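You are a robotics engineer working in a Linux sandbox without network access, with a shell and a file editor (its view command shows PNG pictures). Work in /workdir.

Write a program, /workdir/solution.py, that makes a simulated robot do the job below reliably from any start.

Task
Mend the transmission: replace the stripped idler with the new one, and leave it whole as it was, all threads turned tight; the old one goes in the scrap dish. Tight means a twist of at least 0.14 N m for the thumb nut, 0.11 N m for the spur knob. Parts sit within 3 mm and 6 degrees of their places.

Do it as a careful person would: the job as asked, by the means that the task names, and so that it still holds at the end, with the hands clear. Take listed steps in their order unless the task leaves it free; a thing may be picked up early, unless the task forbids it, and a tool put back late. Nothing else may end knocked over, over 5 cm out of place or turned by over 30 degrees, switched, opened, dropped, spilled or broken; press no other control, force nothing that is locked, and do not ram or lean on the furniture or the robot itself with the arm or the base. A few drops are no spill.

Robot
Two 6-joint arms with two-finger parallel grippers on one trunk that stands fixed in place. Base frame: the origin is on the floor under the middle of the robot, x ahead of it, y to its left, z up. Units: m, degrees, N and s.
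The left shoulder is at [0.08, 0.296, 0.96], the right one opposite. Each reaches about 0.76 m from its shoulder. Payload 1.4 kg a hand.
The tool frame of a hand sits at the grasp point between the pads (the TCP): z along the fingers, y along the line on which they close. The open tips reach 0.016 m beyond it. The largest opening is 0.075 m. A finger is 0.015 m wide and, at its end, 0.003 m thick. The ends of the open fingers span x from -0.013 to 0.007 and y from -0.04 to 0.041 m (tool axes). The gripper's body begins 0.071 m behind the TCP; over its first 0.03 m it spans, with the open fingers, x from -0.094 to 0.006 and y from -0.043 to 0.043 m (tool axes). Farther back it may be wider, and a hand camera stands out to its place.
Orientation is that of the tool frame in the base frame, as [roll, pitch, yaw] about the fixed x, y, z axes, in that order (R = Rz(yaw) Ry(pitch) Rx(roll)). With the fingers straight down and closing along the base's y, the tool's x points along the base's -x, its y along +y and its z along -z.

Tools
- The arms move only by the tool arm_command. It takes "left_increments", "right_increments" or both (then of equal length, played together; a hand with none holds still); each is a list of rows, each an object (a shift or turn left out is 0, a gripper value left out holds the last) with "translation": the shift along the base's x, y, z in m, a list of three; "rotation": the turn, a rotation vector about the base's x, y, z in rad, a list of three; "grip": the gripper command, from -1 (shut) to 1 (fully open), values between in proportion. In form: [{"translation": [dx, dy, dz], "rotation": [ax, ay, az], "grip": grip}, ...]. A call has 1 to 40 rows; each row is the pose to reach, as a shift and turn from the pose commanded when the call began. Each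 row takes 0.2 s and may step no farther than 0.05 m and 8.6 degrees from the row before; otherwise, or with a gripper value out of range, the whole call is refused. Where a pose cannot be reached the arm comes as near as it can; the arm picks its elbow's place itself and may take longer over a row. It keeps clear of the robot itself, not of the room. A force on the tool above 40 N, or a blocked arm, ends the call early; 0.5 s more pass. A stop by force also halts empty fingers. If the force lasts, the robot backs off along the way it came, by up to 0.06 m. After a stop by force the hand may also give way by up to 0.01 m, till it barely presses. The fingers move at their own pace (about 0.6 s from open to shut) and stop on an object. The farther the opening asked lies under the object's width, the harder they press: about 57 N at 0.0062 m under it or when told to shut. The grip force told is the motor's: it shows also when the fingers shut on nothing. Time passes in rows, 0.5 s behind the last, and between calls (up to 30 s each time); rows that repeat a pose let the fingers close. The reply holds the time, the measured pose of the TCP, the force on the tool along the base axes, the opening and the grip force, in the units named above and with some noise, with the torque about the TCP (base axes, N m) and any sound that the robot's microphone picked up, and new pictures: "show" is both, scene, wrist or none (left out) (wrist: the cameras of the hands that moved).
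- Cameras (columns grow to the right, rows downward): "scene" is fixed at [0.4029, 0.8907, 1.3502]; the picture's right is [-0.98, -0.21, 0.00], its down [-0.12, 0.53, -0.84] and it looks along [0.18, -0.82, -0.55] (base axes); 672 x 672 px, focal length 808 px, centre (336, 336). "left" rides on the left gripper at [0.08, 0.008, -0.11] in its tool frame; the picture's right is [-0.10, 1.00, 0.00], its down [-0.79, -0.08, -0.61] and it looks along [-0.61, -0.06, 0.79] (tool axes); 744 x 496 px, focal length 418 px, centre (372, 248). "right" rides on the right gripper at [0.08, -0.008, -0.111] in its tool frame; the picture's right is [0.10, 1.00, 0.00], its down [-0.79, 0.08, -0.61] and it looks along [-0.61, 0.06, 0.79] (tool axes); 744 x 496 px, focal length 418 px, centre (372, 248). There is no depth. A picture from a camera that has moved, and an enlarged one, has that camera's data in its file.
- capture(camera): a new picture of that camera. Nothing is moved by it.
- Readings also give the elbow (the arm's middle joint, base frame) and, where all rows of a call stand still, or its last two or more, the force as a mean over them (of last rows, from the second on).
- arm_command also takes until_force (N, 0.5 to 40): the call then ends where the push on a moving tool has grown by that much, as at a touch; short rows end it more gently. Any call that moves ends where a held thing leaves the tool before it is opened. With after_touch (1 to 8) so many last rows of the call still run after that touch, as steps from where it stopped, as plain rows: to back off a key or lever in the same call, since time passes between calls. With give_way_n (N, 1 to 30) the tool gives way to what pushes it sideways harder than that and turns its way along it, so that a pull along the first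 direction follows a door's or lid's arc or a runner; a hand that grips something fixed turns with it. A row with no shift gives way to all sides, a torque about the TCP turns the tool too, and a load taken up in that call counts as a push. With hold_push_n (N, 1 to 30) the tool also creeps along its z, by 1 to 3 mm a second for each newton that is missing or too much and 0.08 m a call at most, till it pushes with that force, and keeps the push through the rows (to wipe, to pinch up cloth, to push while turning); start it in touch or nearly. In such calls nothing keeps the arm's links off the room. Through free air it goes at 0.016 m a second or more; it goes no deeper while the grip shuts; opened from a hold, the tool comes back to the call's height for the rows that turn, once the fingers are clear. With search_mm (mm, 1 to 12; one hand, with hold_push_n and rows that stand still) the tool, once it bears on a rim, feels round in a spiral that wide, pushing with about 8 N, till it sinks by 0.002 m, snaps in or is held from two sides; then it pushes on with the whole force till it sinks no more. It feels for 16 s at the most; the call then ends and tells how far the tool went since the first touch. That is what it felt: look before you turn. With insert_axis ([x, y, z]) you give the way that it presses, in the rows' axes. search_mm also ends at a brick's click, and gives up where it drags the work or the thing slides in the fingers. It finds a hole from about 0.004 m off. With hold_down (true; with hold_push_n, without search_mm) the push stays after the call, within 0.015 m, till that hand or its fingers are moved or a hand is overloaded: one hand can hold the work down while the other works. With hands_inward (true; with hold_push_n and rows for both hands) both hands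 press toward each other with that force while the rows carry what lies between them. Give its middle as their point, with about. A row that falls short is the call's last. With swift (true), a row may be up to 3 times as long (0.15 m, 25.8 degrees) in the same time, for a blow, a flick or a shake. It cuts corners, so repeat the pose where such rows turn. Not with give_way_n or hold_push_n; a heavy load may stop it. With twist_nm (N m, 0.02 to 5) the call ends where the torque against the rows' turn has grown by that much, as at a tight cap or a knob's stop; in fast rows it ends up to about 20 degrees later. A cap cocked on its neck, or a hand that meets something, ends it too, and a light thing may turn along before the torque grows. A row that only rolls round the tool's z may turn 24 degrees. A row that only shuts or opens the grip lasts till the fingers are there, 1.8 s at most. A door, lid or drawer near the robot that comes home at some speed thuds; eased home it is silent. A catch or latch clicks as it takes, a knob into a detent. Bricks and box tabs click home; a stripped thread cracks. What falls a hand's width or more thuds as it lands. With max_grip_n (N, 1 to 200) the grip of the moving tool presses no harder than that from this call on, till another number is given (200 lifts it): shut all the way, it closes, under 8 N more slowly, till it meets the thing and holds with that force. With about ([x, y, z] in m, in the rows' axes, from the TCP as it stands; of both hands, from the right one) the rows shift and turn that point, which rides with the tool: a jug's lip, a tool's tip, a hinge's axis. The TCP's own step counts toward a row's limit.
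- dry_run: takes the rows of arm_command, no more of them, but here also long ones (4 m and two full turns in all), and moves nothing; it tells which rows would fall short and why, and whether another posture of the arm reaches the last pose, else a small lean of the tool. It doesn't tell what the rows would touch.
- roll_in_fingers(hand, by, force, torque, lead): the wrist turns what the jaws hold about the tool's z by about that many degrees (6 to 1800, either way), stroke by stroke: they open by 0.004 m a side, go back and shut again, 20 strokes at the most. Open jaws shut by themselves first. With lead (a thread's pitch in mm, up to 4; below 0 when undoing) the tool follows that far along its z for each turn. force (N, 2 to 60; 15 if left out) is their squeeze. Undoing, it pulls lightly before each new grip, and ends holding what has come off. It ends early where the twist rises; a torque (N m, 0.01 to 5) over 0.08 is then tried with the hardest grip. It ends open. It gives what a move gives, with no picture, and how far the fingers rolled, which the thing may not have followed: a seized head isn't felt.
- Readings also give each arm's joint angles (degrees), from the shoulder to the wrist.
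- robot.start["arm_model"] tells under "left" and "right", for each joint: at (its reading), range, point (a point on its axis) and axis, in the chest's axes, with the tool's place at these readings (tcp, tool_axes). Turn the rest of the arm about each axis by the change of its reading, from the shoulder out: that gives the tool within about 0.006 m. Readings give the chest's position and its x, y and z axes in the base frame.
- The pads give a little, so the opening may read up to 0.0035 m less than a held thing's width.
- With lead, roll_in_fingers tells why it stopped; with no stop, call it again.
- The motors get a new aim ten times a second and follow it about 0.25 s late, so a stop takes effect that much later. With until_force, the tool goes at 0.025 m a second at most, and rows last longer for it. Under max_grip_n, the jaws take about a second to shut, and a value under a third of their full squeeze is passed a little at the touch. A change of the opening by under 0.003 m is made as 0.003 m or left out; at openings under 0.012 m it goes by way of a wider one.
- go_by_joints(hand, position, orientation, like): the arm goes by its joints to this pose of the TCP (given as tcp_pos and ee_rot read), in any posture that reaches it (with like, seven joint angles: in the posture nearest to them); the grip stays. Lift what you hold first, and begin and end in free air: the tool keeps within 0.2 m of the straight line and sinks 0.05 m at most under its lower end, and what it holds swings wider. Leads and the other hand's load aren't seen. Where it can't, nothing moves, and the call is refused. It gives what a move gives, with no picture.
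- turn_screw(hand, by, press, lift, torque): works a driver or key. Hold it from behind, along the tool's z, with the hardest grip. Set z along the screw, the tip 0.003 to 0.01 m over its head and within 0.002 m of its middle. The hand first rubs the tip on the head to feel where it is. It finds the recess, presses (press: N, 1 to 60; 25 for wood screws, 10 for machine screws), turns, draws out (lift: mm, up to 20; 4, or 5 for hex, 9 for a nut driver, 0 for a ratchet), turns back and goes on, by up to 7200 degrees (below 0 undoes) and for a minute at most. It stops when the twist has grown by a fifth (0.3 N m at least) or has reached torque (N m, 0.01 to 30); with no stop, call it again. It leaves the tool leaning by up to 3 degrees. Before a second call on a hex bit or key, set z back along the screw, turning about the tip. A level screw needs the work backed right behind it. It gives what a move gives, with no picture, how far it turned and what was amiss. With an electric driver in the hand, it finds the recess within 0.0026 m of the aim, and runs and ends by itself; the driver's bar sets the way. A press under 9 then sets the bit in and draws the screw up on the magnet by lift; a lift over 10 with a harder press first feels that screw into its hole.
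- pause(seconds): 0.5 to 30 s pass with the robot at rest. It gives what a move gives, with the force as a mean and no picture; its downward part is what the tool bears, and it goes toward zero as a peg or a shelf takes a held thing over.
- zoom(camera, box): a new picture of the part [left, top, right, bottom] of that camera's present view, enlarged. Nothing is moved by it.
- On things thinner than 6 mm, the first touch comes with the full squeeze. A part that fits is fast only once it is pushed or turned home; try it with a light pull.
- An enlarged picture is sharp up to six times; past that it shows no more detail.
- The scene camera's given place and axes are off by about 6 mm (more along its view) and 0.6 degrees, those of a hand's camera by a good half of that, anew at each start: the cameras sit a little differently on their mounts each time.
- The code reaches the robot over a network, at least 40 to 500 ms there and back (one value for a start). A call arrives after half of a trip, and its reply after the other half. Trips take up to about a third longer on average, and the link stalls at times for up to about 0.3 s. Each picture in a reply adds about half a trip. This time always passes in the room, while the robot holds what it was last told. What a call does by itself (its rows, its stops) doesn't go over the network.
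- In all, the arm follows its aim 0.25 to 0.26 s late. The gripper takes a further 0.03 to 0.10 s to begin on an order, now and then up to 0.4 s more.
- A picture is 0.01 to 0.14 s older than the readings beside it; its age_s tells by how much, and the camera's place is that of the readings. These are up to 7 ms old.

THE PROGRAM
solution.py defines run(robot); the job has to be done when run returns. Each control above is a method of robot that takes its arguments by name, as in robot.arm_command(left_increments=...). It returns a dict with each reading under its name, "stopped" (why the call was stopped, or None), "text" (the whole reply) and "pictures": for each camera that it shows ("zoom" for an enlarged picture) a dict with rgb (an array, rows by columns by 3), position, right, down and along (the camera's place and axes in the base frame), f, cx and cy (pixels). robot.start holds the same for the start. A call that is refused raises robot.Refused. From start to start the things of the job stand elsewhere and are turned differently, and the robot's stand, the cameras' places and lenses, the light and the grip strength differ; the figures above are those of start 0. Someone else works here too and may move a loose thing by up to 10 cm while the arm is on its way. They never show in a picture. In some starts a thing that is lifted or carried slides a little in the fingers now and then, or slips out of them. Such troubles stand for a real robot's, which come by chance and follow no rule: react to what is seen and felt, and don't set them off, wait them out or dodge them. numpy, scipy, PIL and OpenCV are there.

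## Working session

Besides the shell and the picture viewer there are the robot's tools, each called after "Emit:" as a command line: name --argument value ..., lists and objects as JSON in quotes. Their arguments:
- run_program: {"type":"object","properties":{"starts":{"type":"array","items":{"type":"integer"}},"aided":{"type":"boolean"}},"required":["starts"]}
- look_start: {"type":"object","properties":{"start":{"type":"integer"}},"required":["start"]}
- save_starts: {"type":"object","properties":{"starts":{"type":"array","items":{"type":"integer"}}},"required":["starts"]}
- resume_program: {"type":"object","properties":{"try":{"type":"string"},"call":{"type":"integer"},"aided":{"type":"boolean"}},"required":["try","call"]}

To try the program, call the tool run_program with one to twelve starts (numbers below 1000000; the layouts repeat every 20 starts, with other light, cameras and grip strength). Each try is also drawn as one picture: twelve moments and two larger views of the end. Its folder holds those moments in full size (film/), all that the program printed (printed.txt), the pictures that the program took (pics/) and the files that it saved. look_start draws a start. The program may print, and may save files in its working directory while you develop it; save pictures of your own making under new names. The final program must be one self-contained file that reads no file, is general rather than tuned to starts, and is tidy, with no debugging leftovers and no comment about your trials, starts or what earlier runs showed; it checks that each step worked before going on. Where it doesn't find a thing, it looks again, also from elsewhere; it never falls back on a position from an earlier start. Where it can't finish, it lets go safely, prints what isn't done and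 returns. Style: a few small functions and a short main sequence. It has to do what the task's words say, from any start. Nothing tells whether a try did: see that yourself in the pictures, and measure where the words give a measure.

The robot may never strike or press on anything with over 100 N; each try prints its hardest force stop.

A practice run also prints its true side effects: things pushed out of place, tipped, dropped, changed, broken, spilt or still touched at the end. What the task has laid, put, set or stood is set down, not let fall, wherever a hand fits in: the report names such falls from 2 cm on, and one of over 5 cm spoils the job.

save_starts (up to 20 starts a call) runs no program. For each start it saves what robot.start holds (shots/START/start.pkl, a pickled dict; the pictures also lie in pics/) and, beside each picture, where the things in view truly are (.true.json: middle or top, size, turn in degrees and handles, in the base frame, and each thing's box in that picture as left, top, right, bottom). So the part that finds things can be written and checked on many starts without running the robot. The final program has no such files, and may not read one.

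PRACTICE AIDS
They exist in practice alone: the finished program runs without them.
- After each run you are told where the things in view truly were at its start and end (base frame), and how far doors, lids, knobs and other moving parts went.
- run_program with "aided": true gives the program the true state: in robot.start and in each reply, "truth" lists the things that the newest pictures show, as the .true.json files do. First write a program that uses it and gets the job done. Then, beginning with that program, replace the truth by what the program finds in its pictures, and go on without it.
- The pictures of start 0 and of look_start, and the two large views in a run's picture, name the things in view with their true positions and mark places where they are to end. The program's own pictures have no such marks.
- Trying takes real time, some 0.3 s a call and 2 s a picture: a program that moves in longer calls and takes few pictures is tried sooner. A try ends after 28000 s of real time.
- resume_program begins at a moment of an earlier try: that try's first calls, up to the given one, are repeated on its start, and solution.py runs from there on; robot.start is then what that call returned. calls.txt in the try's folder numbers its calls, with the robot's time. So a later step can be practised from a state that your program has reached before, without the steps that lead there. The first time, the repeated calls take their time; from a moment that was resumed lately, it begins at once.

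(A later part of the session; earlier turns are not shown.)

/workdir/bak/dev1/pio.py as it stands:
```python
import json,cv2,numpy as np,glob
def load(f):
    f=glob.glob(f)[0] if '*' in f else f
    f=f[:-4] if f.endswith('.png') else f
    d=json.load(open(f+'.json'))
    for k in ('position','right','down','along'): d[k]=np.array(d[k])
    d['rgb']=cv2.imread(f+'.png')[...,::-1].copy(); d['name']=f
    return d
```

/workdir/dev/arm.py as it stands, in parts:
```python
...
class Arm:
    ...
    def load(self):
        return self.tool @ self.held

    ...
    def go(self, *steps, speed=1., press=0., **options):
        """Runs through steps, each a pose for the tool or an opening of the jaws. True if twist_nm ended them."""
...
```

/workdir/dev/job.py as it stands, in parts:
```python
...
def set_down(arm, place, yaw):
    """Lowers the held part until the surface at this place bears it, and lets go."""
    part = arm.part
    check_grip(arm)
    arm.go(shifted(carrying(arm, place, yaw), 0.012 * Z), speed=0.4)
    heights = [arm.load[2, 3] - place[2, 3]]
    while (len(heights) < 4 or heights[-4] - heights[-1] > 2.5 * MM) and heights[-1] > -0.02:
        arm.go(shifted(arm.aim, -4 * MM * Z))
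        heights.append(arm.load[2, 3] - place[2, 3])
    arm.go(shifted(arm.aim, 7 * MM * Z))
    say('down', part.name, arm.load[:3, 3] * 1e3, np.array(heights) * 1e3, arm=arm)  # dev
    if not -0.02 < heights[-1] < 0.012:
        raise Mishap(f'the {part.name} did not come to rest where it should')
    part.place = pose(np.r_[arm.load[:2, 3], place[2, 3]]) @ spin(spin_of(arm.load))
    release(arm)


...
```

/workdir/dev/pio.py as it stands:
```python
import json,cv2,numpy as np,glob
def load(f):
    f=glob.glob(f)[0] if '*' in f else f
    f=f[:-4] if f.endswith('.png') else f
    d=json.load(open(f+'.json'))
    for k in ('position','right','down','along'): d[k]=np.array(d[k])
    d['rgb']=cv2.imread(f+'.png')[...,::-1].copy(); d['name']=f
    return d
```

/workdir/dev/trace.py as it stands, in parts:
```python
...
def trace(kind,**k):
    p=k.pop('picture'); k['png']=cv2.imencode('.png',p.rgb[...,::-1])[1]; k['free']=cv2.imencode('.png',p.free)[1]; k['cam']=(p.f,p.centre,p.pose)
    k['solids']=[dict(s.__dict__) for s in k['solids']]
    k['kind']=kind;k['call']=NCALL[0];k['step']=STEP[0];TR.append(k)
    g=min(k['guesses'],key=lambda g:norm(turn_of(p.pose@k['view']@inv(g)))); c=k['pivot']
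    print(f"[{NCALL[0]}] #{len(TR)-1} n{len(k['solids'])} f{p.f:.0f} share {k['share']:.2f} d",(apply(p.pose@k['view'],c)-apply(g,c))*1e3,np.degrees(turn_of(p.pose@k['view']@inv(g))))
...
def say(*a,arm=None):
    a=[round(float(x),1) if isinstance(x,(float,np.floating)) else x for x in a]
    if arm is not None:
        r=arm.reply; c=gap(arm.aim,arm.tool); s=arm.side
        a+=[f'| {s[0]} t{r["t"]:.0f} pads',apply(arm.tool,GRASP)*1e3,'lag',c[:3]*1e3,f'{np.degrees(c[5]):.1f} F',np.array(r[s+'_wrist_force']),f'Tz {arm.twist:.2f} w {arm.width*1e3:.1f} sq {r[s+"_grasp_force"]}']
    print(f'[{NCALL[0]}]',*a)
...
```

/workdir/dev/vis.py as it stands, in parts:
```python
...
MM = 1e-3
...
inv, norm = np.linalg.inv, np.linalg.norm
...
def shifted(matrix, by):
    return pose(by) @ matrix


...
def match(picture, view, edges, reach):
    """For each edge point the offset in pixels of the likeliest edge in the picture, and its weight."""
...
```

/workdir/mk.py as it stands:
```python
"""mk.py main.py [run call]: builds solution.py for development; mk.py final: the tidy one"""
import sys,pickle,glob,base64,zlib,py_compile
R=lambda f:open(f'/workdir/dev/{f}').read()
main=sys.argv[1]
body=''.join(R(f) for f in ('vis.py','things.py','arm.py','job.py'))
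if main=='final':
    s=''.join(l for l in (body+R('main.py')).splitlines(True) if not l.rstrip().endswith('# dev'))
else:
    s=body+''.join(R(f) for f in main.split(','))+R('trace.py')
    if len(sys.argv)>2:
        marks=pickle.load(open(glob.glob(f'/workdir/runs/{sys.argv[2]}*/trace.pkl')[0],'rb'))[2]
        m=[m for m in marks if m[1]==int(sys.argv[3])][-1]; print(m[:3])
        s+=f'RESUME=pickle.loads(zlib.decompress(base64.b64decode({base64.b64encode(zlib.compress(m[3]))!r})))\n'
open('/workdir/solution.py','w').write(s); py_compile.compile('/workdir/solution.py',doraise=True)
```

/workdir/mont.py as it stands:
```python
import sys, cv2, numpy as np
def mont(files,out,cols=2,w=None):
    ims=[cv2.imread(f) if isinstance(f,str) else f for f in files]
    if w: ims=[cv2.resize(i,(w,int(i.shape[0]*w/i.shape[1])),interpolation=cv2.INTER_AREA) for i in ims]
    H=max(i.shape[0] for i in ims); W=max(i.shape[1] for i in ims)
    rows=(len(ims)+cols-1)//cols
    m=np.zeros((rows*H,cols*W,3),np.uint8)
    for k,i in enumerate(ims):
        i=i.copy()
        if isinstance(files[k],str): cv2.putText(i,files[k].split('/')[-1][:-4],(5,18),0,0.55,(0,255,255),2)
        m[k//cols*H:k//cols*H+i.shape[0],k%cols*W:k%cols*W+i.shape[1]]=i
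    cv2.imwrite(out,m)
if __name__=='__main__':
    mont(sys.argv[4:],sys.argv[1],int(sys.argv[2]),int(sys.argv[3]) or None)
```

```bash
cd /workdir && cat dev/g7.py dev/dbg.py; grep -h " down " runs/025_*/log.txt | cut -c1-260
```

```text
import sys; sys.path.insert(0,'/workdir/dev')
from dbg import *
np.set_printoptions(precision=0)
TR,log,marks=traces(sys.argv[1])
a,b=int(sys.argv[2]),int(sys.argv[3])
st=pickle.loads(marks[0][3]); cmd={d['side']:d['command'] for d in st['arms']}
for n,name,k,o in log:
    for s in ('left','right'):
        rows=k.get(s+'_increments')
        if not rows: continue
        rd=pose(o[s+'_tcp_pos'],Rotation.from_euler('xyz',o[s+'_ee_rot'],degrees=True).as_matrix())
        cmd[s]=moved(cmd[s],np.r_[rows[-1]['translation'],rows[-1]['rotation']])
        g=gap(cmd[s],rd)
        if a<=n<=b: print(n,s[0],len(rows),'cmd',cmd[s][:3,3]*1e3,f'{spin_of(cmd[s]):.0f}','off',g[:3]*1e3,np.degrees(g[3:]),'q',np.array(o[s+'_joint angles']),[l[:200] for l in o['text'].split('\n') if not l.startswith(('t:','left_','right_','chest','stops so'))] or '')
        if o['stopped']: cmd[s]=rd
import sys,pickle,types,json,glob
sys.path.insert(0,'/workdir'); sys.path.insert(0,'/workdir/dev')
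from mont import mont
from pio import load
def trace(*a,**k): pass
for _f in ('vis','things','arm','job'):
    try: exec(open(f'/workdir/dev/{_f}.py').read())
    except FileNotFoundError: pass
np.set_printoptions(precision=2,suppress=True,linewidth=200)
def pic_of(t):
    rgb=cv2.imdecode(t['png'],1)[...,::-1].copy(); f,c,P=t['cam']
    p=Picture(dict(rgb=rgb,f=f,cx=c[0]+.5,cy=c[1]+.5,right=P[:3,0],down=P[:3,1],along=P[:3,2],position=P[:3,3]))
    p.free=cv2.imdecode(t['free'],0); return p
def solids_of(t):
    out=[]
    for d in t['solids']: s=Prism.__new__(Prism); s.__dict__.update(d); s.sharp=d.get('sharp',d.get('seen',0)>0); out.append(s)
    return out
def overlay(pic,view,solids,ground=WOOD,k=1,crop=None,text=''):
    im=cv2.resize(pic.rgb[...,::-1],None,fx=k,fy=k,interpolation=cv2.INTER_CUBIC)
    im=(255*(im/255.)**0.7).astype(np.uint8)
    m=cv2.resize(pic.free,None,fx=k,fy=k)==0; im[m]=im[m]*0.7
    e=seen_edges(pic,view,solids,ground)
    if len(e):
        at,n,off,w=match(pic,view,e,3)
        for a,o,ww in zip(at,off,w):
            cv2.circle(im,tuple(np.round(((a+.5)*k-.5)*16).astype(int)),16,(0,255,0) if ww>.3 and abs(o)<1.5 else (255,0,255),-1,cv2.LINE_AA,4)
    if crop is not None: im=im[crop[1]*k:crop[3]*k,crop[0]*k:crop[2]*k].copy()
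    cv2.putText(im,text,(5,22),0,.7,(0,255,255),2)
    return im
def traces(run): return pickle.load(open(glob.glob(f'/workdir/runs/{run}*/trace.pkl')[0],'rb'))
def bench_of(run,call=None):
    marks=traces(run)[2]; R=pickle.loads([m for m in marks if call in (None,m[1])][-1][3])
    b=Bench.__new__(Bench); b.parts,b.dish=make_parts(),Dish('scrap dish'); things=[*b.parts,b.dish]
    for t,d in zip(things,R['things']): vars(t).update(d)
    b.arms=[]
    for d in R['arms']:
        a=Arm.__new__(Arm); vars(a).update(d); a.part=None if d['part'] is None else things[d['part']]; b.arms.append(a)
    b.left,b.right=b.arms; b.bare=R['bare']; b.active=b.arms[R['active']]
    return b
if __name__=='__main__':
    TR=traces(sys.argv[1])[0]
    ids=[int(a) for a in sys.argv[2:]]
    mont([overlay(pic_of(TR[i]),TR[i]['view'],solids_of(TR[i]),TR[i]['ground'],text=f"#{i} {TR[i]['share']:.2f}") for i in ids],'/tmp/m1.png',min(3,len(ids)) if len(ids)!=4 else 2,744 if len(ids)<=4 else 620)
[112] down spur knob [-103.    50.6    1.1] [14.4 10.9  5.9  2.7  0.7  0.6  0.4] | l t265 pads [-99.6  50.7  11. ] lag [1.9 0.6 6.1] -0.1 F [-0.3  0.3  4.7] Tz 0.00 w 22.0 sq 44.6
[135] down spur gear [-104.1  -10.     0.7] [15.4 11.1  6.3  2.   0.6  0.4  0.5] | l t295 pads [-104.5   -9.8   15.5] lag [0.9 0.1 5.7] -0.2 F [-2.3  1.3  3.4] Tz 0.02 w 16.4 sq 46.3
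[226] down left thumb nut [-117.7   95.2    1.9] [13.5  9.5  5.8  2.   1.9  1.6  1.4] | l t523 pads [-117.6   95.4   12.3] lag [2.2 0.3 6.9] 0.1 F [-1.1  0.   4.7] Tz -0.03 w 18.5 sq 44.4
[309] down right thumb nut [-147.8   49.8    1.7] [12.1  8.4  5.4  2.1  1.7  1.6  1.5] | l t743 pads [-146.    50.    12.6] lag [ 2.1 -0.1  6.7] -0.1 F [-2.9 -0.4  7.6] Tz 0.02 w 18.2 sq 44.6
[340] down cover [-14.3 214.5   0.9] [11.2  6.5  3.4  0.4  0.6  0.4  0.3] | l t782 pads [-13.5 214.8  11.3] lag [ 0.7 -0.4  5.9] -0.1 F [-3.5 -0.4  2.5] Tz -0.07 w 54.6 sq 44.6
[369] down stripped idler [-160.8 -145.7    0.6] [13.2  9.4  6.1  1.2  0.3  0.2  0.2] | l t820 pads [-160.6 -145.5   19.5] lag [ 4.1 -0.4  5.5] 0.0 F [ 0.2 -0.1  3.7] Tz 0.00 w 13.6 sq 45.7
[395] down stripped idler [ -26.  -287.5    5.4] [15.8 11.5  6.9  3.7  1.4  0.9  0.7  0.3] | r t855 pads [ -23.6 -286.7   23.5] lag [ 4.6 -0.6 10.3] -0.1 F [0.2 0.  1.7] Tz 0.04 w 13.6 sq 45.3
[104] down spur knob [-104.3   51.4    1. ] [13.8 10.1  5.7  1.5  0.9  0.9  0.5] | l t229 pads [-102.2   50.     9.8] lag [0.7 1.3 6. ] 0.0 F [-1.6  1.1  7. ] Tz -0.02 w 22.8 sq 52.8
[125] down spur gear [-89.7 108.9   0.2] [14.4  9.5  5.5  1.7  0.1  0.1  0. ] | l t253 pads [-89.1 108.8  13.9] lag [ 0.3 -0.9  5.2] -0.2 F [-1.  -0.1  7. ] Tz 0.05 w 16.1 sq 52.8
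[200] down left thumb nut [-150.    35.5    0.8] [12.7  8.4  4.3  0.7  0.6  0.6  0.6] | l t444 pads [-150.    35.2   11. ] lag [-0.1  0.4  5.8] 0.2 F [-1.8  1.2  8.6] Tz 0.00 w 18.6 sq 53.1
[272] down right thumb nut [-149.3   80.6    0. ] [13.6  8.6  5.1  0.4  0.1  0.  -0.4] | l t633 pads [-149.5   80.9   11.2] lag [0.7 0.6 5. ] 0.1 F [-1.9  0.9  9.9] Tz 0.00 w 18.9 sq 52.7
[294] down cover [ -1.1 213.    2.8] [12.   8.4  3.4  2.6  2.6  2.4] | l t658 pads [ -1.3 213.   21.3] lag [-1.1 -1.8  3.8] 0.0 F [-3.1 -1.   2.3] Tz 0.05 w 54.3 sq 51.3
[323] down stripped idler [ -88.9 -130.9    0.3] [14.4 10.6  5.9  2.8 -0.1  0.2  0.  -0.1] | l t692 pads [ -88.9 -130.9   17.9] lag [ 1.2 -0.7  9.3] -0.2 F [-2.1  2.1  4. ] Tz 0.02 w 13.8 sq 53.7
[351] down stripped idler [  37.9 -306.7    2.4] [12.6  9.5  6.1  1.6 -1.6 -1.9 -2.1 -2.5] | r t725 pads [  39.6 -306.5   20.6] lag [3.2 0.2 7.4] 0.1 F [-0.9 -0.5  2.9] Tz 0.05 w 13.8 sq 53.6
[93] down spur knob [-104.7   50.7    2.2] [14.   9.8  4.8  2.1  2.2  1.6  1.7] | l t220 pads [-102.1   50.7   10.9] lag [0.3 0.7 7.2] 0.3 F [-4.1 -0.1  5. ] Tz 0.04 w 22.2 sq 50.1
[116] down spur gear [-103.7   -9.6    1.6] [13.   9.3  6.3  1.6  1.4  1.1  1.1] | l t248 pads [-104.6   -9.6   16.4] lag [1.1 0.2 6.6] 0.3 F [-2.9  1.3  4.3] Tz 0.00 w 16.3 sq 49.8
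[193] down left thumb nut [-118.5   95.9    2.3] [14.9 10.1  5.4  2.1  2.   2.   1.8] | l t445 pads [-118.9   95.8   12.7] lag [1.4 0.8 7.3] -0.2 F [-2.5  0.4  6. ] Tz -0.02 w 18.7 sq 50.0
[272] down right thumb nut [-150.3   34.9    1. ] [12.7  9.5  5.6  2.   1.1  0.9  0.5] | l t643 pads [-148.9   34.5   13.1] lag [-0.4 -0.1  6. ] 0.2 F [-0.8 -0.7  5.5] Tz 0.03 w 18.7 sq 50.0
[294] down cover [-90.4 214.6   1.1] [13.4  9.7  5.3  1.4  1.   0.9  0.6] | l t672 pads [-90.4 214.5  13.1] lag [-0.3 -0.4  6.1] -0.0 F [-1.5 -0.7  5. ] Tz 0.01 w 54.5 sq 50.4
[319] down stripped idler [  -7.8 -235.4    6.2] [15.7 12.9  5.3  3.3  1.6  1.   1.1] | l t704 pads [  -6.7 -235.9   25. ] lag [ 0.3 -1.8  7.2] -0.1 F [ 5.  -3.5  2.7] Tz 0.01 w 13.8 sq 50.2
[101] down spur knob [-103.3   51.     0.6] [13.5  9.1  5.4  1.4  0.6  0.2 -1. ] | l t225 pads [-103.2   50.2    8.1] lag [1.7 0.9 5.6] 0.6 F [-1.5  1.  10.5] Tz 0.04 w 22.4 sq 54.2
[123] down spur gear [-104.4  -11.3    0.4] [14.   9.3  5.8  1.1  0.6  0.2  0.1] | l t249 pads [-104.2  -12.1   14.8] lag [ 0.6 -1.1  5.4] 0.1 F [-1.9  0.1  7.7] Tz 0.00 w 16.3 sq 54.2
[197] down left thumb nut [-74.3  94.2   0.4] [13.7  8.1  4.1  0.9  0.4  0.1 -0.3] | l t440 pads [-74.1  93.8   9.6] lag [ 0.7 -0.7  5.4] 0.1 F [-2.5 -0.3 12.4] Tz 0.05 w 18.6 sq 53.8
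[286] down right thumb nut [-104.   139.4   -0.3] [13.3  8.3  4.   0.9 -0.3 -0.7 -1.4] | l t646 pads [-103.5  137.7    8.5] lag [ 1.  -0.5  4.7] 0.1 F [-3.7  2.1  8.6] Tz -0.09 w 18.2 sq 53.6
[308] down cover [-13.9 215.2   1.3] [12.3  8.3  4.6  1.8  1.4  0.9  0.6] | l t673 pads [-14.3 214.9  13.2] lag [1.1 0.1 6.3] -0.1 F [-1.3 -0.6  7.5] Tz 0.03 w 54.3 sq 53.7
[335] down stripped idler [ 108.9 -203.8    8.1] [15.5 12.   8.5  4.5  4.2  3.3  3.7] | l t705 pads [ 109.6 -204.1   26.2] lag [ 1.3 -3.   9. ] -0.1 F [-4.1  5.1  1.5] Tz -0.04 w 13.7 sq 53.5
```

```bash
cd /workdir && cat > dev/h1.py <<'E'
import sys,pickle,glob,numpy as np
np.set_printoptions(precision=1,suppress=True,linewidth=200)
for d in sorted(glob.glob(f'/workdir/runs/{sys.argv[1]}*')):
    log=pickle.load(open(d+'/trace.pkl','rb'))[1]
    big=[]
    for n,name,k,o in log:
        for s in('left','right'):
            if s+'_increments' in k and s+'_wrist_force' in o:
                f=np.array(o[s+'_wrist_force'])
                if np.linalg.norm(f)>float(sys.argv[2]): big.append(f'{n}{s[0]}:{np.linalg.norm(f):.0f}')
    print(d.split('/')[-1],*big)
E
python3 dev/h1.py 025 14; python3 dev/g7.py 025_start7 263 272 | cut -c1-250
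```

```text
025_start0
025_start1 103l:21 124l:19 198l:16 199l:24 270l:19 271l:29
025_start3 92l:16 192l:14 271l:16
025_start7 99l:22 100l:29 121l:15 122l:23 195l:20 196l:30 268l:15 269l:26 270l:32 284l:23 285l:28 306l:14 307l:21 613l:15 614l:15
264 l 4 cmd [255. 293. 770.] -76 off [-0. -1.  0.] [-0.  0. -0.] q [ -3.   5.   0. 155.  16.  69. -78.] ["left joints allow a turn about the tool's z of: [30.0, -30.0]"]
265 l 1 cmd [255. 293. 766.] -76 off [ 0. -0. -0.] [-0.  0.  0.] q [ -3.   6.   0. 155.  15.  69. -78.] ["left joints allow a turn about the tool's z of: [30.0, -30.0]"]
266 l 1 cmd [255. 293. 762.] -76 off [ 1. -1. -0.] [-0.  0.  0.] q [ -3.   7.   0. 155.  13.  69. -78.] ["left joints allow a turn about the tool's z of: [30.0, -30.0]"]
267 l 1 cmd [255. 293. 758.] -76 off [ 0. -1.  0.] [-0.  0. -0.] q [ -3.   8.   0. 155.  12.  69. -78.] ["left joints allow a turn about the tool's z of: [30.0, -30.0]"]
268 l 1 cmd [255. 293. 754.] -76 off [ 0. -1.  4.] [-0.  0.  0.] q [ -3.   8.   0. 155.  12.  69. -78.] ["left joints allow a turn about the tool's z of: [30.0, -30.0]"]
269 l 1 cmd [255. 293. 750.] -76 off [0. 0. 8.] [-0.  0.  0.] q [ -3.   8.   0. 155.  12.  69. -78.] ["left joints allow a turn about the tool's z of: [30.0, -30.0]"]
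270 l 1 cmd [255. 293. 746.] -76 off [-1. -1. 10.] [-0.  1.  1.] q [ -3.   9.   0. 155.  12.  69. -77.] ["left joints allow a turn about the tool's z of: [30.0, -30.0]"]
271 l 1 cmd [255. 293. 742.] -76 off [-3. -1. 16.] [-1.  2.  2.] q [ -3.   9.   0. 155.  13.  69. -76.] ["left joints allow a turn about the tool's z of: [40.0, -30.0]", 'stopped in row 1 (left hand): the force on the tool passed its limit at 42 N (t
```

```bash
cd /workdir && python3 - <<'E'
s=open('dev/job.py').read()
old=s[s.index("    heights = [arm.load[2, 3] - place[2, 3]]\n"):s.index("    say('down', part.name")]
new='''    heights, push = [arm.load[2, 3] - place[2, 3]], arm.push
    while (len(heights) < 4 or heights[-4] - heights[-1] > 2.5 * MM) and heights[-1] > -0.02 and arm.push < push + 11:
        arm.go(shifted(arm.aim, -4 * MM * Z))
        heights.append(arm.load[2, 3] - place[2, 3])
    arm.go(shifted(arm.aim, 0.6 * (arm.tool - arm.aim)[2, 3] * Z))
'''
s=s.replace(old,new); open('dev/job.py','w').write(s)
E
python3 mk.py main0.py
```

```text
(no output)
```

Emit:
run_program --starts '[22,24,25,26,28,29,30,31,32,33,34,35]' --aided true

```text
start 22: the program ran to its end; ended at 1601 s after 843 calls; force stops 0; side effects: none; picture: runs/026_start22/film.png
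truly, at the start (base frame, m): idler middle [0.333, -0.038, 0.749], turned -23.0 degrees; transmission cover middle [0.51, 0.102, 0.775], turned -90.0 degrees; spur gear middle [0.51, 0.132, 0.796], turned -90.0 degrees; thumb nut middle [0.51, 0.172, 0.793], turned -90.0 degrees; thumb nut middle [0.51, 0.032, 0.793], turned -90.0 degrees; spur knob middle [0.51, 0.132, 0.81], turned -90.0 degrees; gear scrap top [0.524, -0.21, 0.744], turned -91.0 degrees; scrap dish middle [0.524, -0.21, 0.752], turned -91.0 degrees
truly, at the end (base frame, m): transmission cover middle [0.51, 0.101, 0.775], turned -90.0 degrees; spur gear middle [0.51, 0.132, 0.796], turned -88.0 degrees; thumb nut middle [0.51, 0.172, 0.793], turned -37.0 degrees; thumb nut middle [0.51, 0.032, 0.793], turned -109.0 degrees; spur knob middle [0.51, 0.132, 0.81], turned -145.0 degrees; stripped idler middle [0.531, -0.211, 0.753], turned -69.0 degrees; gear scrap top [0.525, -0.21, 0.744], turned -91.0 degrees; scrap dish middle [0.525, -0.21, 0.752], turned -91.0 degrees

start 24: the program ran to its end; ended at 1553 s after 752 calls; force stops 0; side effects: none; picture: runs/026_start24/film.png
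truly, at the start (base frame, m): idler middle [0.442, -0.056, 0.749], turned 21.0 degrees; transmission cover middle [0.41, 0.102, 0.775], turned -90.0 degrees; spur gear middle [0.41, 0.132, 0.796], turned -90.0 degrees; thumb nut middle [0.41, 0.172, 0.793], turned -90.0 degrees; thumb nut middle [0.41, 0.032, 0.793], turned -90.0 degrees; spur knob middle [0.41, 0.132, 0.81], turned -90.0 degrees; gear scrap top [0.579, -0.105, 0.744], turned -120.0 degrees; scrap dish middle [0.579, -0.105, 0.752], turned -120.0 degrees; leaflet middle [0.68, 0.211, 0.873], turned -84.0 degrees
truly, at the end (base frame, m): transmission cover middle [0.411, 0.101, 0.775], turned -90.0 degrees; spur gear middle [0.41, 0.132, 0.796], turned -88.0 degrees; thumb nut middle [0.41, 0.172, 0.793], turned -36.0 degrees; thumb nut middle [0.41, 0.032, 0.793], turned -33.0 degrees; spur knob middle [0.41, 0.132, 0.81], turned -12.0 degrees; stripped idler middle [0.587, -0.105, 0.753], turned -61.0 degrees; gear scrap top [0.579, -0.105, 0.744], turned -120.0 degrees

start 25: the program ran to its end; ended at 1737 s after 739 calls; force stops 0; side effects: none; picture: runs/026_start25/film.png
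truly, at the start (base frame, m): idler middle [0.53, 0.12, 0.749], turned -153.0 degrees; transmission cover middle [0.46, 0.252, 0.775], turned -90.0 degrees; spur gear middle [0.46, 0.282, 0.796], turned -90.0 degrees; thumb nut middle [0.46, 0.322, 0.793], turned -90.0 degrees; thumb nut middle [0.46, 0.182, 0.793], turned -90.0 degrees; spur knob middle [0.46, 0.282, 0.81], turned -90.0 degrees; gear scrap top [0.54, -0.082, 0.744], turned -63.0 degrees; scrap dish middle [0.54, -0.082, 0.752], turned -63.0 degrees
truly, at the end (base frame, m): transmission cover middle [0.461, 0.251, 0.775], turned -90.0 degrees; spur gear middle [0.46, 0.282, 0.796], turned -28.0 degrees; thumb nut middle [0.46, 0.322, 0.793], turned -36.0 degrees; thumb nut middle [0.46, 0.182, 0.793], turned -36.0 degrees; spur knob middle [0.46, 0.282, 0.81], turned -14.0 degrees; stripped idler middle [0.547, -0.082, 0.753], turned -49.0 degrees; gear scrap top [0.54, -0.082, 0.744], turned -63.0 degrees

start 26: the program ran to its end; ended at 1559 s after 762 calls; force stops 0; side effects: none; picture: runs/026_start26/film.png
truly, at the start (base frame, m): idler middle [0.305, -0.042, 0.749], turned -52.0 degrees; transmission cover middle [0.41, 0.102, 0.775], turned -90.0 degrees; spur gear middle [0.41, 0.132, 0.796], turned -90.0 degrees; thumb nut middle [0.41, 0.172, 0.793], turned -90.0 degrees; thumb nut middle [0.41, 0.032, 0.793], turned -90.0 degrees; spur knob middle [0.41, 0.132, 0.81], turned -90.0 degrees; scrap dish middle [0.469, -0.237, 0.752], turned -57.0 degrees
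truly, at the end (base frame, m): transmission cover middle [0.41, 0.102, 0.775], turned -90.0 degrees; spur gear middle [0.409, 0.133, 0.796], turned -87.0 degrees; thumb nut middle [0.41, 0.172, 0.793], turned -168.0 degrees; thumb nut middle [0.41, 0.032, 0.793], turned 180.0 degrees; spur knob middle [0.41, 0.132, 0.81], turned -16.0 degrees; stripped idler middle [0.475, -0.239, 0.753], turned -62.0 degrees; gear scrap top [0.47, -0.237, 0.744], turned -57.0 degrees; scrap dish middle [0.47, -0.237, 0.752], turned -57.0 degrees; leaflet middle [0.615, 0.226, 0.873], turned -88.0 degrees

start 28: the program ran to its end; ended at 1468 s after 709 calls; force stops 0; side effects: none; picture: runs/026_start28/film.png
truly, at the start (base frame, m): idler middle [0.283, 0.011, 0.749], turned 175.0 degrees; transmission cover middle [0.41, 0.202, 0.775], turned -90.0 degrees; spur gear middle [0.41, 0.232, 0.796], turned -90.0 degrees; thumb nut middle [0.41, 0.272, 0.793], turned -90.0 degrees; thumb nut middle [0.41, 0.132, 0.793], turned -90.0 degrees; spur knob middle [0.41, 0.232, 0.81], turned -90.0 degrees; gear scrap top [0.4, 0.007, 0.744], turned -24.0 degrees; scrap dish middle [0.4, 0.007, 0.752], turned -24.0 degrees; leaflet middle [0.627, 0.219, 0.873], turned -85.0 degrees
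truly, at the end (base frame, m): transmission cover middle [0.41, 0.202, 0.775], turned -90.0 degrees; spur gear middle [0.41, 0.232, 0.796], turned -89.0 degrees; thumb nut middle [0.41, 0.272, 0.793], turned -52.0 degrees; thumb nut middle [0.41, 0.132, 0.793], turned -166.0 degrees; spur knob middle [0.41, 0.232, 0.81], turned -152.0 degrees; stripped idler middle [0.401, 0.002, 0.753], turned -34.0 degrees; leaflet middle [0.627, 0.219, 0.873], turned -85.0 degrees

start 29: the program ran to its end; ended at 1470 s after 702 calls; force stops 0; side effects: none; picture: runs/026_start29/film.png
truly, at the start (base frame, m): idler middle [0.394, 0.073, 0.749], turned -170.0 degrees; transmission cover middle [0.41, 0.202, 0.775], turned -90.0 degrees; spur gear middle [0.41, 0.232, 0.796], turned -90.0 degrees; thumb nut middle [0.41, 0.272, 0.793], turned -90.0 degrees; thumb nut middle [0.41, 0.132, 0.793], turned -90.0 degrees; spur knob middle [0.41, 0.232, 0.81], turned -90.0 degrees; gear scrap top [0.357, -0.076, 0.744], turned 175.0 degrees; scrap dish middle [0.357, -0.076, 0.752], turned 175.0 degrees; leaflet middle [0.653, 0.194, 0.873], turned -89.0 degrees
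truly, at the end (base frame, m): transmission cover middle [0.411, 0.202, 0.775], turned -90.0 degrees; spur gear middle [0.41, 0.232, 0.796], turned -88.0 degrees; thumb nut middle [0.41, 0.272, 0.793], turned -76.0 degrees; thumb nut middle [0.41, 0.132, 0.793], turned -159.0 degrees; spur knob middle [0.41, 0.232, 0.81], turned -19.0 degrees; stripped idler middle [0.363, -0.081, 0.753], turned -34.0 degrees; gear scrap top [0.357, -0.076, 0.744], turned 175.0 degrees; scrap dish middle [0.357, -0.076, 0.752], turned 175.0 degrees

start 30: the program ran to its end; ended at 1892 s after 928 calls; force stops 0; side effects: none; picture: runs/026_start30/film.png
truly, at the start (base frame, m): idler middle [0.545, -0.096, 0.749], turned -59.0 degrees; transmission cover middle [0.51, 0.052, 0.775], turned -90.0 degrees; spur gear middle [0.51, 0.082, 0.796], turned -90.0 degrees; thumb nut middle [0.51, 0.122, 0.793], turned -90.0 degrees; thumb nut middle [0.51, -0.018, 0.793], turned -90.0 degrees; spur knob middle [0.51, 0.082, 0.81], turned -90.0 degrees; gear scrap top [0.534, -0.265, 0.744], turned -66.0 degrees; scrap dish middle [0.534, -0.265, 0.752], turned -66.0 degrees
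truly, at the end (base frame, m): transmission cover middle [0.51, 0.052, 0.775], turned -90.0 degrees; spur gear middle [0.51, 0.082, 0.796], turned -88.0 degrees; thumb nut middle [0.51, 0.122, 0.793], turned -51.0 degrees; thumb nut middle [0.51, -0.018, 0.793], turned -108.0 degrees; spur knob middle [0.51, 0.082, 0.81], turned -14.0 degrees; stripped idler middle [0.539, -0.266, 0.753], turned -64.0 degrees; gear scrap top [0.534, -0.265, 0.744], turned -66.0 degrees; scrap dish middle [0.534, -0.265, 0.752], turned -66.0 degrees
[421] MISHAP the new idler is not on its seat | l t861 pads [ 0.3  5.5 59.6] lag [-3.6  0.4 -9.5] -0.2 F [-4.

start 31: the program ran to its end; ended at 832 s after 494 calls; force stops 0; side effects: none; picture: runs/026_start31/film.png
truly, at the start (base frame, m): idler middle [0.611, -0.005, 0.749], turned -132.0 degrees; transmission cover middle [0.56, 0.152, 0.775], turned -90.0 degrees; spur gear middle [0.56, 0.182, 0.796], turned -90.0 degrees; thumb nut middle [0.56, 0.222, 0.793], turned -90.0 degrees; thumb nut middle [0.56, 0.082, 0.793], turned -90.0 degrees; spur knob middle [0.56, 0.182, 0.81], turned -90.0 degrees; gear scrap top [0.501, -0.125, 0.744], turned -103.0 degrees; scrap dish middle [0.501, -0.125, 0.752], turned -103.0 degrees
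truly, at the end (base frame, m): top gear middle [0.56, 0.182, 0.78], turned -90.0 degrees; output gear middle [0.56, 0.123, 0.771], turned -90.0 degrees; idler middle [0.611, -0.005, 0.749], turned -132.0 degrees; transmission cover middle [0.429, 0.35, 0.75], turned 0.0 degrees; spur gear middle [0.457, 0.141, 0.747], turned -45.0 degrees; thumb nut middle [0.472, 0.247, 0.747], turned -1.0 degrees; stripped idler middle [0.508, -0.125, 0.753], turned -47.0 degrees; gear scrap top [0.502, -0.125, 0.744], turned -103.0 degrees; scrap dish middle [0.502, -0.125, 0.752], turned -103.0 degrees
[448] MISHAP the new idler could not be picked up | r t791 pads [ -68.5 -195.   142.9] lag [ 2.1 -1.7  3.9] 0.
[469] MISHAP the new idler could not be picked up | r t810 pads [ -71.4 -193.8  139. ] lag [-0.5 -0.2 -0. ] 0.
[492] MISHAP the new idler could not be picked up | r t831 pads [ -83.7 -253.   156.2] lag [-1.5  1.1 -3. ] -0
FAILED at step 10

start 32: the program ran to its end; ended at 1612 s after 740 calls; force stops 0; side effects: none; picture: runs/026_start32/film.png
truly, at the start (base frame, m): idler middle [0.247, 0.083, 0.749], turned -60.0 degrees; transmission cover middle [0.41, 0.202, 0.775], turned -90.0 degrees; spur gear middle [0.41, 0.232, 0.796], turned -90.0 degrees; thumb nut middle [0.41, 0.272, 0.793], turned -90.0 degrees; thumb nut middle [0.41, 0.132, 0.793], turned -90.0 degrees; spur knob middle [0.41, 0.232, 0.81], turned -90.0 degrees; gear scrap top [0.389, -0.059, 0.744], turned -88.0 degrees; scrap dish middle [0.389, -0.059, 0.752], turned -88.0 degrees; leaflet middle [0.735, 0.148, 0.873], turned -91.0 degrees
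truly, at the end (base frame, m): transmission cover middle [0.41, 0.202, 0.775], turned -90.0 degrees; spur gear middle [0.41, 0.232, 0.796], turned -89.0 degrees; thumb nut middle [0.41, 0.272, 0.793], turned -37.0 degrees; thumb nut middle [0.41, 0.132, 0.793], turned 177.0 degrees; spur knob middle [0.41, 0.232, 0.81], turned -143.0 degrees

start 33: the program ran to its end; ended at 1727 s after 944 calls; force stops 0; side effects: none; picture: runs/026_start33/film.png
truly, at the start (base frame, m): idler middle [0.301, 0.028, 0.749], turned -29.0 degrees; transmission cover middle [0.51, 0.052, 0.775], turned -90.0 degrees; spur gear middle [0.51, 0.082, 0.796], turned -90.0 degrees; thumb nut middle [0.51, 0.122, 0.793], turned -90.0 degrees; thumb nut middle [0.51, -0.018, 0.793], turned -90.0 degrees; spur knob middle [0.51, 0.082, 0.81], turned -90.0 degrees; gear scrap top [0.392, -0.148, 0.744], turned -89.0 degrees; scrap dish middle [0.392, -0.148, 0.752], turned -89.0 degrees; leaflet middle [0.709, 0.022, 0.873], turned -78.0 degrees
truly, at the end (base frame, m): transmission cover middle [0.51, 0.052, 0.775], turned -90.0 degrees; spur gear middle [0.51, 0.082, 0.796], turned -88.0 degrees; thumb nut middle [0.51, 0.122, 0.793], turned -41.0 degrees; thumb nut middle [0.51, -0.018, 0.793], turned -144.0 degrees; spur knob middle [0.51, 0.082, 0.81], turned -16.0 degrees; stripped idler middle [0.397, -0.151, 0.753], turned -32.0 degrees; gear scrap top [0.392, -0.148, 0.744], turned -89.0 degrees; scrap dish middle [0.392, -0.148, 0.752], turned -89.0 degrees

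start 34: the program ran to its end; ended at 693 s after 357 calls; force stops 0; side effects: none; picture: runs/026_start34/film.png
truly, at the start (base frame, m): idler middle [0.485, -0.082, 0.749], turned -120.0 degrees; transmission cover middle [0.51, 0.202, 0.775], turned -90.0 degrees; spur gear middle [0.51, 0.232, 0.796], turned -90.0 degrees; thumb nut middle [0.51, 0.272, 0.793], turned -90.0 degrees; thumb nut middle [0.51, 0.132, 0.793], turned -90.0 degrees; spur knob middle [0.51, 0.232, 0.81], turned -90.0 degrees; gear scrap top [0.647, -0.078, 0.744], turned -55.0 degrees; scrap dish middle [0.647, -0.078, 0.752], turned -55.0 degrees
truly, at the end (base frame, m): top gear middle [0.51, 0.232, 0.78], turned -89.0 degrees; output gear middle [0.51, 0.173, 0.771], turned -90.0 degrees; idler middle [0.485, -0.082, 0.749], turned -120.0 degrees; transmission cover middle [0.404, 0.417, 0.75], turned 15.0 degrees; spur gear middle [0.404, 0.186, 0.747], turned -44.0 degrees; thumb nut middle [0.392, 0.296, 0.747], turned -9.0 degrees; thumb nut middle [0.434, 0.298, 0.747], turned -134.0 degrees; spur knob middle [0.406, 0.253, 0.747], turned 0.0 degrees; stripped idler middle [0.51, 0.209, 0.771], turned -90.0 degrees; gear scrap top [0.647, -0.078, 0.744], turned -55.0 degrees; scrap dish middle [0.647, -0.078, 0.752], turned -55.0 degrees
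[340] MISHAP the scrap dish is out of reach | l t677 pads [  29.9 -213.9  137.8] lag [-2.6  0.3  2.3] 0.3 F [ 
[348] MISHAP the scrap dish is out of reach | r t688 pads [  51.9 -319.2  162.9] lag [2.3 0.3 4.5] 0.4 F [-8.1
[355] MISHAP the scrap dish is out of reach | r t692 pads [  39.1 -308.8  151.7] lag [-1.  -2.4 -6.5] 0.3 F [ 
FAILED at step 9

start 35: the program ran to its end; ended at 1889 s after 773 calls; force stops 0; side effects: none; picture: runs/026_start35/film.png
truly, at the start (base frame, m): idler middle [0.319, 0.121, 0.749], turned 6.0 degrees; transmission cover middle [0.41, 0.252, 0.775], turned -90.0 degrees; spur gear middle [0.41, 0.282, 0.796], turned -90.0 degrees; thumb nut middle [0.41, 0.322, 0.793], turned -90.0 degrees; thumb nut middle [0.41, 0.182, 0.793], turned -90.0 degrees; spur knob middle [0.41, 0.282, 0.81], turned -90.0 degrees; gear scrap top [0.341, -0.007, 0.744], turned -100.0 degrees; scrap dish middle [0.341, -0.007, 0.752], turned -100.0 degrees; leaflet middle [0.669, 0.292, 0.873], turned -109.0 degrees
truly, at the end (base frame, m): transmission cover middle [0.41, 0.252, 0.775], turned -90.0 degrees; spur gear middle [0.409, 0.282, 0.796], turned -28.0 degrees; thumb nut middle [0.41, 0.322, 0.793], turned -125.0 degrees; thumb nut middle [0.41, 0.182, 0.793], turned -47.0 degrees; spur knob middle [0.41, 0.282, 0.81], turned -26.0 degrees; leaflet middle [0.669, 0.292, 0.873], turned -109.0 degrees
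```

```bash
cd /workdir; cat > dev/h2.py <<'E'
import sys,glob,re,numpy as np
for d in sorted(glob.glob(f'/workdir/runs/{sys.argv[1]}*')):
    out=[]
    for l in open(d+'/log.txt'):
        m=re.match(r'\[(\d+)\] (seen|in hand) ([a-z ]+) \[([^\]]*)\]',l)
        if m:
            v=np.array(m[4].split(),float)
            lim=(5,5) if m[2]=='seen' else (2.2,3)
            if np.linalg.norm(v[:3])>lim[0] or np.linalg.norm(v[3:5])>lim[1]: out.append(f'   {m[1]} {m[2]} {m[3]} {v}')
    print(d.split('/')[-1]); 
    if out: print('\n'.join(out))
E
python3 dev/h2.py 026; python3 dev/h1.py 026 16; for s in 22 24 25 26 28 29 30 32 33 35; do echo -n "$s: "; grep -c "  feel" runs/026_start$s/log.txt; done
```

```text
026_start22
   96 in hand spur knob [-2.2  0.6  0.5 -0.3 -0.7 -0. ]
   410 in hand new idler [ 0.2 -2.5  0.  -0.1  0.3 -0.2]
026_start24
   331 in hand stripped idler [2.  1.1 0.6 1.6 0.2 1.3]
026_start25
026_start26
   382 seen cover [-1.9  5.8 -0.8  0.2  0.1 -0.4]
026_start28
026_start29
026_start30
   105 in hand spur knob [-1.8  0.4  1.3  0.1 -0.4  0.1]
   320 in hand cover [ 0.5 -0.1 -3.4 -0.1  0.4 -0.1]
   360 seen stripped idler [ 3.3  6.6 -0.1  0.4  0.1 -0.5]
   373 in hand stripped idler [ 4.2  0.  -0.1  0.7 -0.1 -0.4]
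   398 in hand new idler [ 0.  -1.7 -1.6 -0.3 -0.1  0.1]
026_start31
026_start32
   325 seen new idler [-5.9  0.9 -0.3  0.1  0.4  4.6]
   362 in hand new idler [-0.6 -5.2 -0.  -0.4  0.9 -0.4]
026_start33
   111 in hand spur knob [-2.3  0.5  0.6 -0.5 -1.2  0. ]
   440 in hand stripped idler [ 2.6 -1.8 -0.3 -0.6  0.5  0.3]
026_start34
   103 in hand spur knob [-1.9  0.1  1.3  0.2 -1.2  0.1]
026_start35
   629 seen spur gear [-2.7 -4.7  2.   0.2  0.3 21.8]
026_start22
026_start24 121l:16 196l:17 273l:22
026_start25 98l:17 126l:19 203l:17 281l:24 616l:21 617l:16
026_start26 263l:22
026_start28 99l:17 201l:16 272l:23 295l:19
026_start29 94l:19 190l:17 264l:18
026_start30
026_start31 351l:18
026_start32 91l:21 113l:17 190l:17 265l:22
026_start33 374l:17 426l:18
026_start34
026_start35 104l:19 130l:20
22: 36
24: 33
25: 32
26: 41
28: 35
29: 37
30: 43
32: 33
33: 31
35: 39
```

```bash
cd /workdir && grep -n -B28 -A24 MISHAP runs/026_start30/log.txt | cut -c1-260
```

```text
167-[370] == holding stripped idler
168-[372] #46 n1 f418 share 0.74 d [ 6.1  0.9 -2.4] [ 0.7 -0.3 -1.1]
169-[372] dish 0.7 [ 6.2  1.1 -2.4]
170-[373] #47 n32 f1526 share 0.59 d [ 4.2 -0.1 -0.1] [ 0.7 -0.1 -0.4]
171-[373] in hand stripped idler [ 4.2  0.  -0.1  0.7 -0.1 -0.4] err [ 5.   1.3 -0.3] yaw -64.0 tilt 1
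172-[382] down stripped idler [  36.  -314.6    2.9] [14.6 10.7  7.2  2.9 -0.9 -1.1 -1.8 -2.1] | r t815 pads [  34.9 -314.5   20.9] lag [4.1 0.5 6.5] 0.1 F [0.2 0.2 1.1] Tz 0.01 w 13.9 sq 48.0
173-[385] #48 n32 f1274 share 0.70 d [ 0.7 -0.4  0.2] [-0.  -0.2 -0.4]
174-[385] == step 10
175-[388] #49 n32 f1297 share 0.90 d [-1.6 -1.5  1.3] [-0.2 -0.2 -0.8]
176-[388] seen new idler [-1.5 -1.6  1.3 -0.1 -0.2 -7.3] err [ 0.1 -0.9  1.8] yaw -59.0 tilt 0
177-[394] grip new idler | l t834 pads [  39.3 -151.4   18.1] lag [ 3.9 -1.9  7. ] -0.1 F [-5.9  5.5  1.5] Tz 0.02 w 13.9 sq 47.7
178-[395] == holding new idler
179-[397] #50 n15 f418 share 1.00 d [-0.1  1.6 -1. ] [0.1 0.2 0.2]
180-[398] #51 n32 f1613 share 0.88 d [ 0.  -1.7 -1.6] [-0.3 -0.1  0.1]
181-[398] in hand new idler [ 0.  -1.7 -1.6 -0.3 -0.1  0.1] err [ 0.   0.6 -0.1] yaw -116.0 tilt 0
182-[401] #52 n15 f418 share 0.98 d [ 0.4 -0.4  0.4] [-0.  0. -0.]
183-[409] == over new idler
184-[410]   feel 0 0 [ 0.5  6.5 37.9] [ 0.5  6.5 37.9] 15.7 | l t850 pads [ 0.6  3.5 56.4] lag [-1.7 -0.   0.4] -0.6 F [ 3.3 -0.8  0. ] Tz 0.01 w 13.9 sq 48.0
185-[411]   feel 1 0 [-1.2  6.1 33.9] [-1.2  6.1 33.9] 11.6 | l t852 pads [-0.9  3.1 52.3] lag [-3.  -0.6  0.9] -0.4 F [ 2.5 -0.4  0.7] Tz -0.02 w 13.9 sq 47.4
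186-[412]   feel 2 0 [-1.2  6.7 22.8] [-1.2  6.7 22.8] 0.6 | l t853 pads [-0.9  3.6 41.2] lag [-3.6 -0.6 -6. ] -0.4 F [ 6.  -1.4 -1.5] Tz -0.06 w 13.9 sq 47.9
187-[413]   feel 3 0 [-0.3  7.  21.5] [-0.3  7.  21.5] -0.7 | l t854 pads [ 0.1  4.  39.9] lag [-3.3 -0.3  3.7] -0.3 F [1.1 0.6 2.8] Tz -0.06 w 13.9 sq 47.3
188-[414]   feel 4 0 [-0.8  5.5 21.7] [-0.8  5.5 21.7] -0.5 | l t856 pads [-0.5  2.5 40.1] lag [-3.9 -1.7  5.2] -0.3 F [ 7.  -0.8  2.4] Tz -0.11 w 13.9 sq 47.7
189-[416] #53 n15 f418 share 0.98 d [-0.9  0.7 -2.1] [ 0.2  0.1 -0. ]
190-[416]   feel 5 1 [-0.6  7.6 20.3] [ 0.3  6.9 22.3] 0.1 | l t857 pads [ 0.6  3.7 40.7] lag [-3.3 -1.3  1.7] -0.4 F [ 1.4 -0.3  6.7] Tz -0.03 w 13.9 sq 47.4
191-[420] #54 n18 f418 share 0.93 d [-0.7 -0.5  1.4] [-0.1  0.  -0.1]
192-   truth idler [ 0.  7. 31.] -115.0 0; stripped idler [  29. -318.   13.] -64.0 0;
193-[421] #55 n32 f1635 share 0.45 d [0.2 0.1 0.3] [-0.2  0.1  0.4]
194-[421] height: not seen new idler
195:[421] MISHAP the new idler is not on its seat | l t861 pads [ 0.3  5.5 59.6] lag [-3.6  0.4 -9.5] -0.2 F [-4.   1.4 -1.2] Tz -0.01 w 21.8 sq 0.1
196-   truth top gear [ 0. 30. 40.] -89.0 0; output gear [  0. -29.  31.] -90.0 0; idler [ 0.  7. 31.] -115.0 0; transmission cover [-105.  214.   10.] 0.0 0; spur gear [-102.   -8.    7.] -60.0 0; thumb nut [-90.  95.   7.] -17.0 0; spur knob [-105.   49.    
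197-[426] take hold new idler 20 [-87]
198-[428] #56 n18 f418 share 0.92 d [ 0.1  0.3 -0.3] [-0.  -0.   0.1]
199-   truth idler [ 0.  7. 31.] -115.0 0; stripped idler [  29. -318.   13.] -64.0 0;
200-[429] #57 n32 f1774 share 0.55 d [ 0.4  0.2 -4.7] [-0.3  0.2  0.5]
201-[429] height new idler 0.2 [0.3 0.1 0.3]
202-[435] grip new idler | l t877 pads [-0.3  7.4 39.8] lag [0.1 0.1 9.1] 0.0 F [-3.5  1.8  2.2] Tz -0.01 w 13.9 sq 48.6
203-[436] == holding new idler
204-[438] #58 n15 f418 share 0.99 d [-0.7 -1.7  0.6] [-0.1  0.  -0.1]
205-[439] #59 n32 f1683 share 0.85 d [ 0.  -1.5  0. ] [ 0.2  0.3 -0.3]
206-[439] in hand new idler [-0.1 -1.4  0.   0.2  0.3  1.8] err [0.2 0.4 0.2] yaw -114.0 tilt 1
207-[443] #60 n15 f418 share 0.99 d [ 0.2  0.1 -0.1] [-0. -0. -0.]
208-[448] == over new idler
209-[449]   feel 0 0 [ 1.   6.  39.1] [ 1.   6.  39.1] 16.9 | l t893 pads [ 1.1  7.9 56.7] lag [ 0.2 -0.8  1.4] -0.4 F [-6.8  3.1  0. ] Tz -0.06 w 13.9 sq 47.8
210-[450]   feel 1 0 [ 2.2  5.9 39.5] [ 2.2  5.9 39.5] 17.2 | l t894 pads [ 2.2  7.8 57. ] lag [ 1.8 -1.5  5.4] -0.1 F [ 6.6 -3.   2.7] Tz -0.02 w 13.9 sq 48.3
211-[452] #61 n15 f418 share 1.00 d [ 1.   2.1 -0.4] [-0.   0.1  0.2]
212-[452]   feel 2 1 [ 1.9  6.4 39. ] [ 0.9  4.4 39.3] 17.1 | l t896 pads [ 0.9  6.4 56.9] lag [ 1.8 -3.5  0.9] -0.7 F [ 8.4 -3.9  5.9] Tz -0.05 w 13.9 sq 48.5
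213-[454] #62 n15 f418 share 1.00 d [-0.5  0.2 -0.1] [0.1 0.  0. ]
214-[454]   feel 3 2 [-0.7  7.7 32.6] [-0.2  7.5 32.8] 10.6 | l t897 pads [-0.2  9.4 50.3] lag [ 1.5 -2.3 -5.6] -0.5 F [ 1.8 -1.1  2. ] Tz -0.05 w 13.9 sq 47.6
215-[456] #63 n15 f418 share 0.99 d [ 0.2 -0.2  0.4] [-0.  -0.1  0. ]
216-[456]   feel 4 2 [ 0.1  7.3 22.8] [-0.2  7.5 22.4] 0.2 | l t899 pads [-0.2  9.3 40. ] lag [ 1.7 -2.3 -9.3] -0.7 F [ 9.3 -4.7  0.8] Tz -0.06 w 13.9 sq 48.4
217-[458] #64 n15 f418 share 1.00 d [-0.4 -0.5 -0.8] [ 0.  -0.  -0.1]
218-[458]   feel 5 2 [-0.4  7.  21.6] [-0.   7.4 22.4] 0.2 | l t901 pads [-0.   9.4 40. ] lag [ 1.9 -2.2  1. ] -0.4 F [ 5.3 -2.8  5.6] Tz -0.07 w 13.9 sq 48.1
219-[462] #65 n18 f418 share 0.94 d [ 0.1 -0.6  1.4] [-0.  -0.1 -0. ]
```

```bash
cd /workdir && grep -h "spur gear\|ear \[" runs/026_start35/log.txt | cut -c1-230; echo; grep -h "spur gear" runs/026_start25/log.txt | cut -c1-230; python3 dev/dbg.py 026_start30 55 57 47 46
```

```text
[107] take hold spur gear 20 [-60, -45, -30, -15, 0]
   truth top gear [ 0. 30. 40.] -90.0 0; spur gear [ 0. 30. 56.] -90.0 0;
[110] height spur gear 0.1 [0.  0.4 0.5]
[120] grip spur gear | l t294 pads [ 1.  29.1 63.2] lag [ 4.1 -0.1  8.2] -0.2 F [-0.1 -0.4  3.7] Tz 0.01 w 16.3 sq 51.7
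[121] == holding spur gear
[123] park spur gear [-105.  -10.    0.] -45.0 45.0
[124] in hand spur gear [ 0.4 -0.5  0.  -0.3  0.  -1.9] err [ 1.4 -0.1  0.5] yaw -75.0 tilt 1
[131] down spur gear [-103.1   -9.8    1.5] [12.7  8.9  4.4  1.5  1.3  1. ] | l t310 pads [-102.7  -10.3   15.7] lag [1.8 0.2 4.1] 0.0 F [-1.1  0.   7.7] Tz 0.01 w 16.3 sq 51.7
[627] found spur gear [-166.9  -88.5    0. ] -4.6 err [ 1.1  0.5 -0. ] yaw -74.0 tilt 0
[629] seen spur gear [-2.7 -4.7  2.   0.2  0.3 21.8] err [-1.6 -4.3  2. ] yaw -74.0 tilt 0
[642] grip spur gear | l t1558 pads [-167.8  -94.3   16.9] lag [ 6.5 -3.1  9.3] 0.5 F [-1.   1.  12.9] Tz 0.00 w 18.7 sq 51.9
[643] == holding spur gear
[646] in hand spur gear [-0.4  0.2  0.8  0.1  0.1 -4.1] err [ 0.4 -0.1  0.5] yaw -33.0 tilt 0
[650] == over spur gear
   truth top gear [ 0. 30. 40.] -88.0 0; spur gear [-1. 30. 56.] -28.0 0;
[671] height spur gear -0.2 [-0.9 -0.1  0.4]

[101] take hold spur gear 20 [-60, -45, -30, -15, 0]
   truth top gear [ 0. 30. 40.] -90.0 0; spur gear [ 0. 30. 56.] -90.0 0;
[104] height spur gear 0.2 [ 0.1 -0.   0.2]
[115] grip spur gear | l t272 pads [ 0.  30.2 62. ] lag [2.2 1.  8.3] -0.0 F [-2.   0.2  5.3] Tz 0.02 w 16.4 sq 49.8
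[116] == holding spur gear
[118] park spur gear [-105.  -10.    0.] -15.0 45.0
[119] in hand spur gear [-0.  -0.  -1.  -0.4 -0.2 -1.3] err [ 0.5 -0.5  0.3] yaw -45.0 tilt 1
[127] down spur gear [-104.6   -9.9    0.2] [13.   8.9  4.6  0.7  0.2 -0.3 -0.6] | l t288 pads [-104.7   -9.9   14.1] lag [0.4 0.1 5.4] -0.1 F [ 0.9 -1.   5.8] Tz -0.02 w 16.4 sq 49.9
[610] found spur gear [-168.3   25.6    0. ] 37.7 err [ 0.7  0.6 -0. ] yaw -53.0 tilt 0
[612] seen spur gear [-1.6 -0.4  0.1 -0.2  0.2 -2.8] err [-0.8  0.3  0.1] yaw -53.0 tilt 0
[617] grip spur gear | l t1445 pads [-167.6   24.4   13.7] lag [ 2.6 -0.4  8.3] 1.0 F [-3.5 -0.8 16. ] Tz 0.02 w 18.7 sq 49.8
[618] == holding spur gear
[621] in hand spur gear [ 1.4 -0.9 -0.1  0.1 -0.9 -2. ] err [-0.3  0.2  0.1] yaw -30.0 tilt 1
[628] == over spur gear
   truth top gear [ 0. 30. 40.] -89.0 0; spur gear [ 0. 30. 56.] -28.0 0;
[645] height spur gear -0.1 [-0.4  0.   0.3]
```

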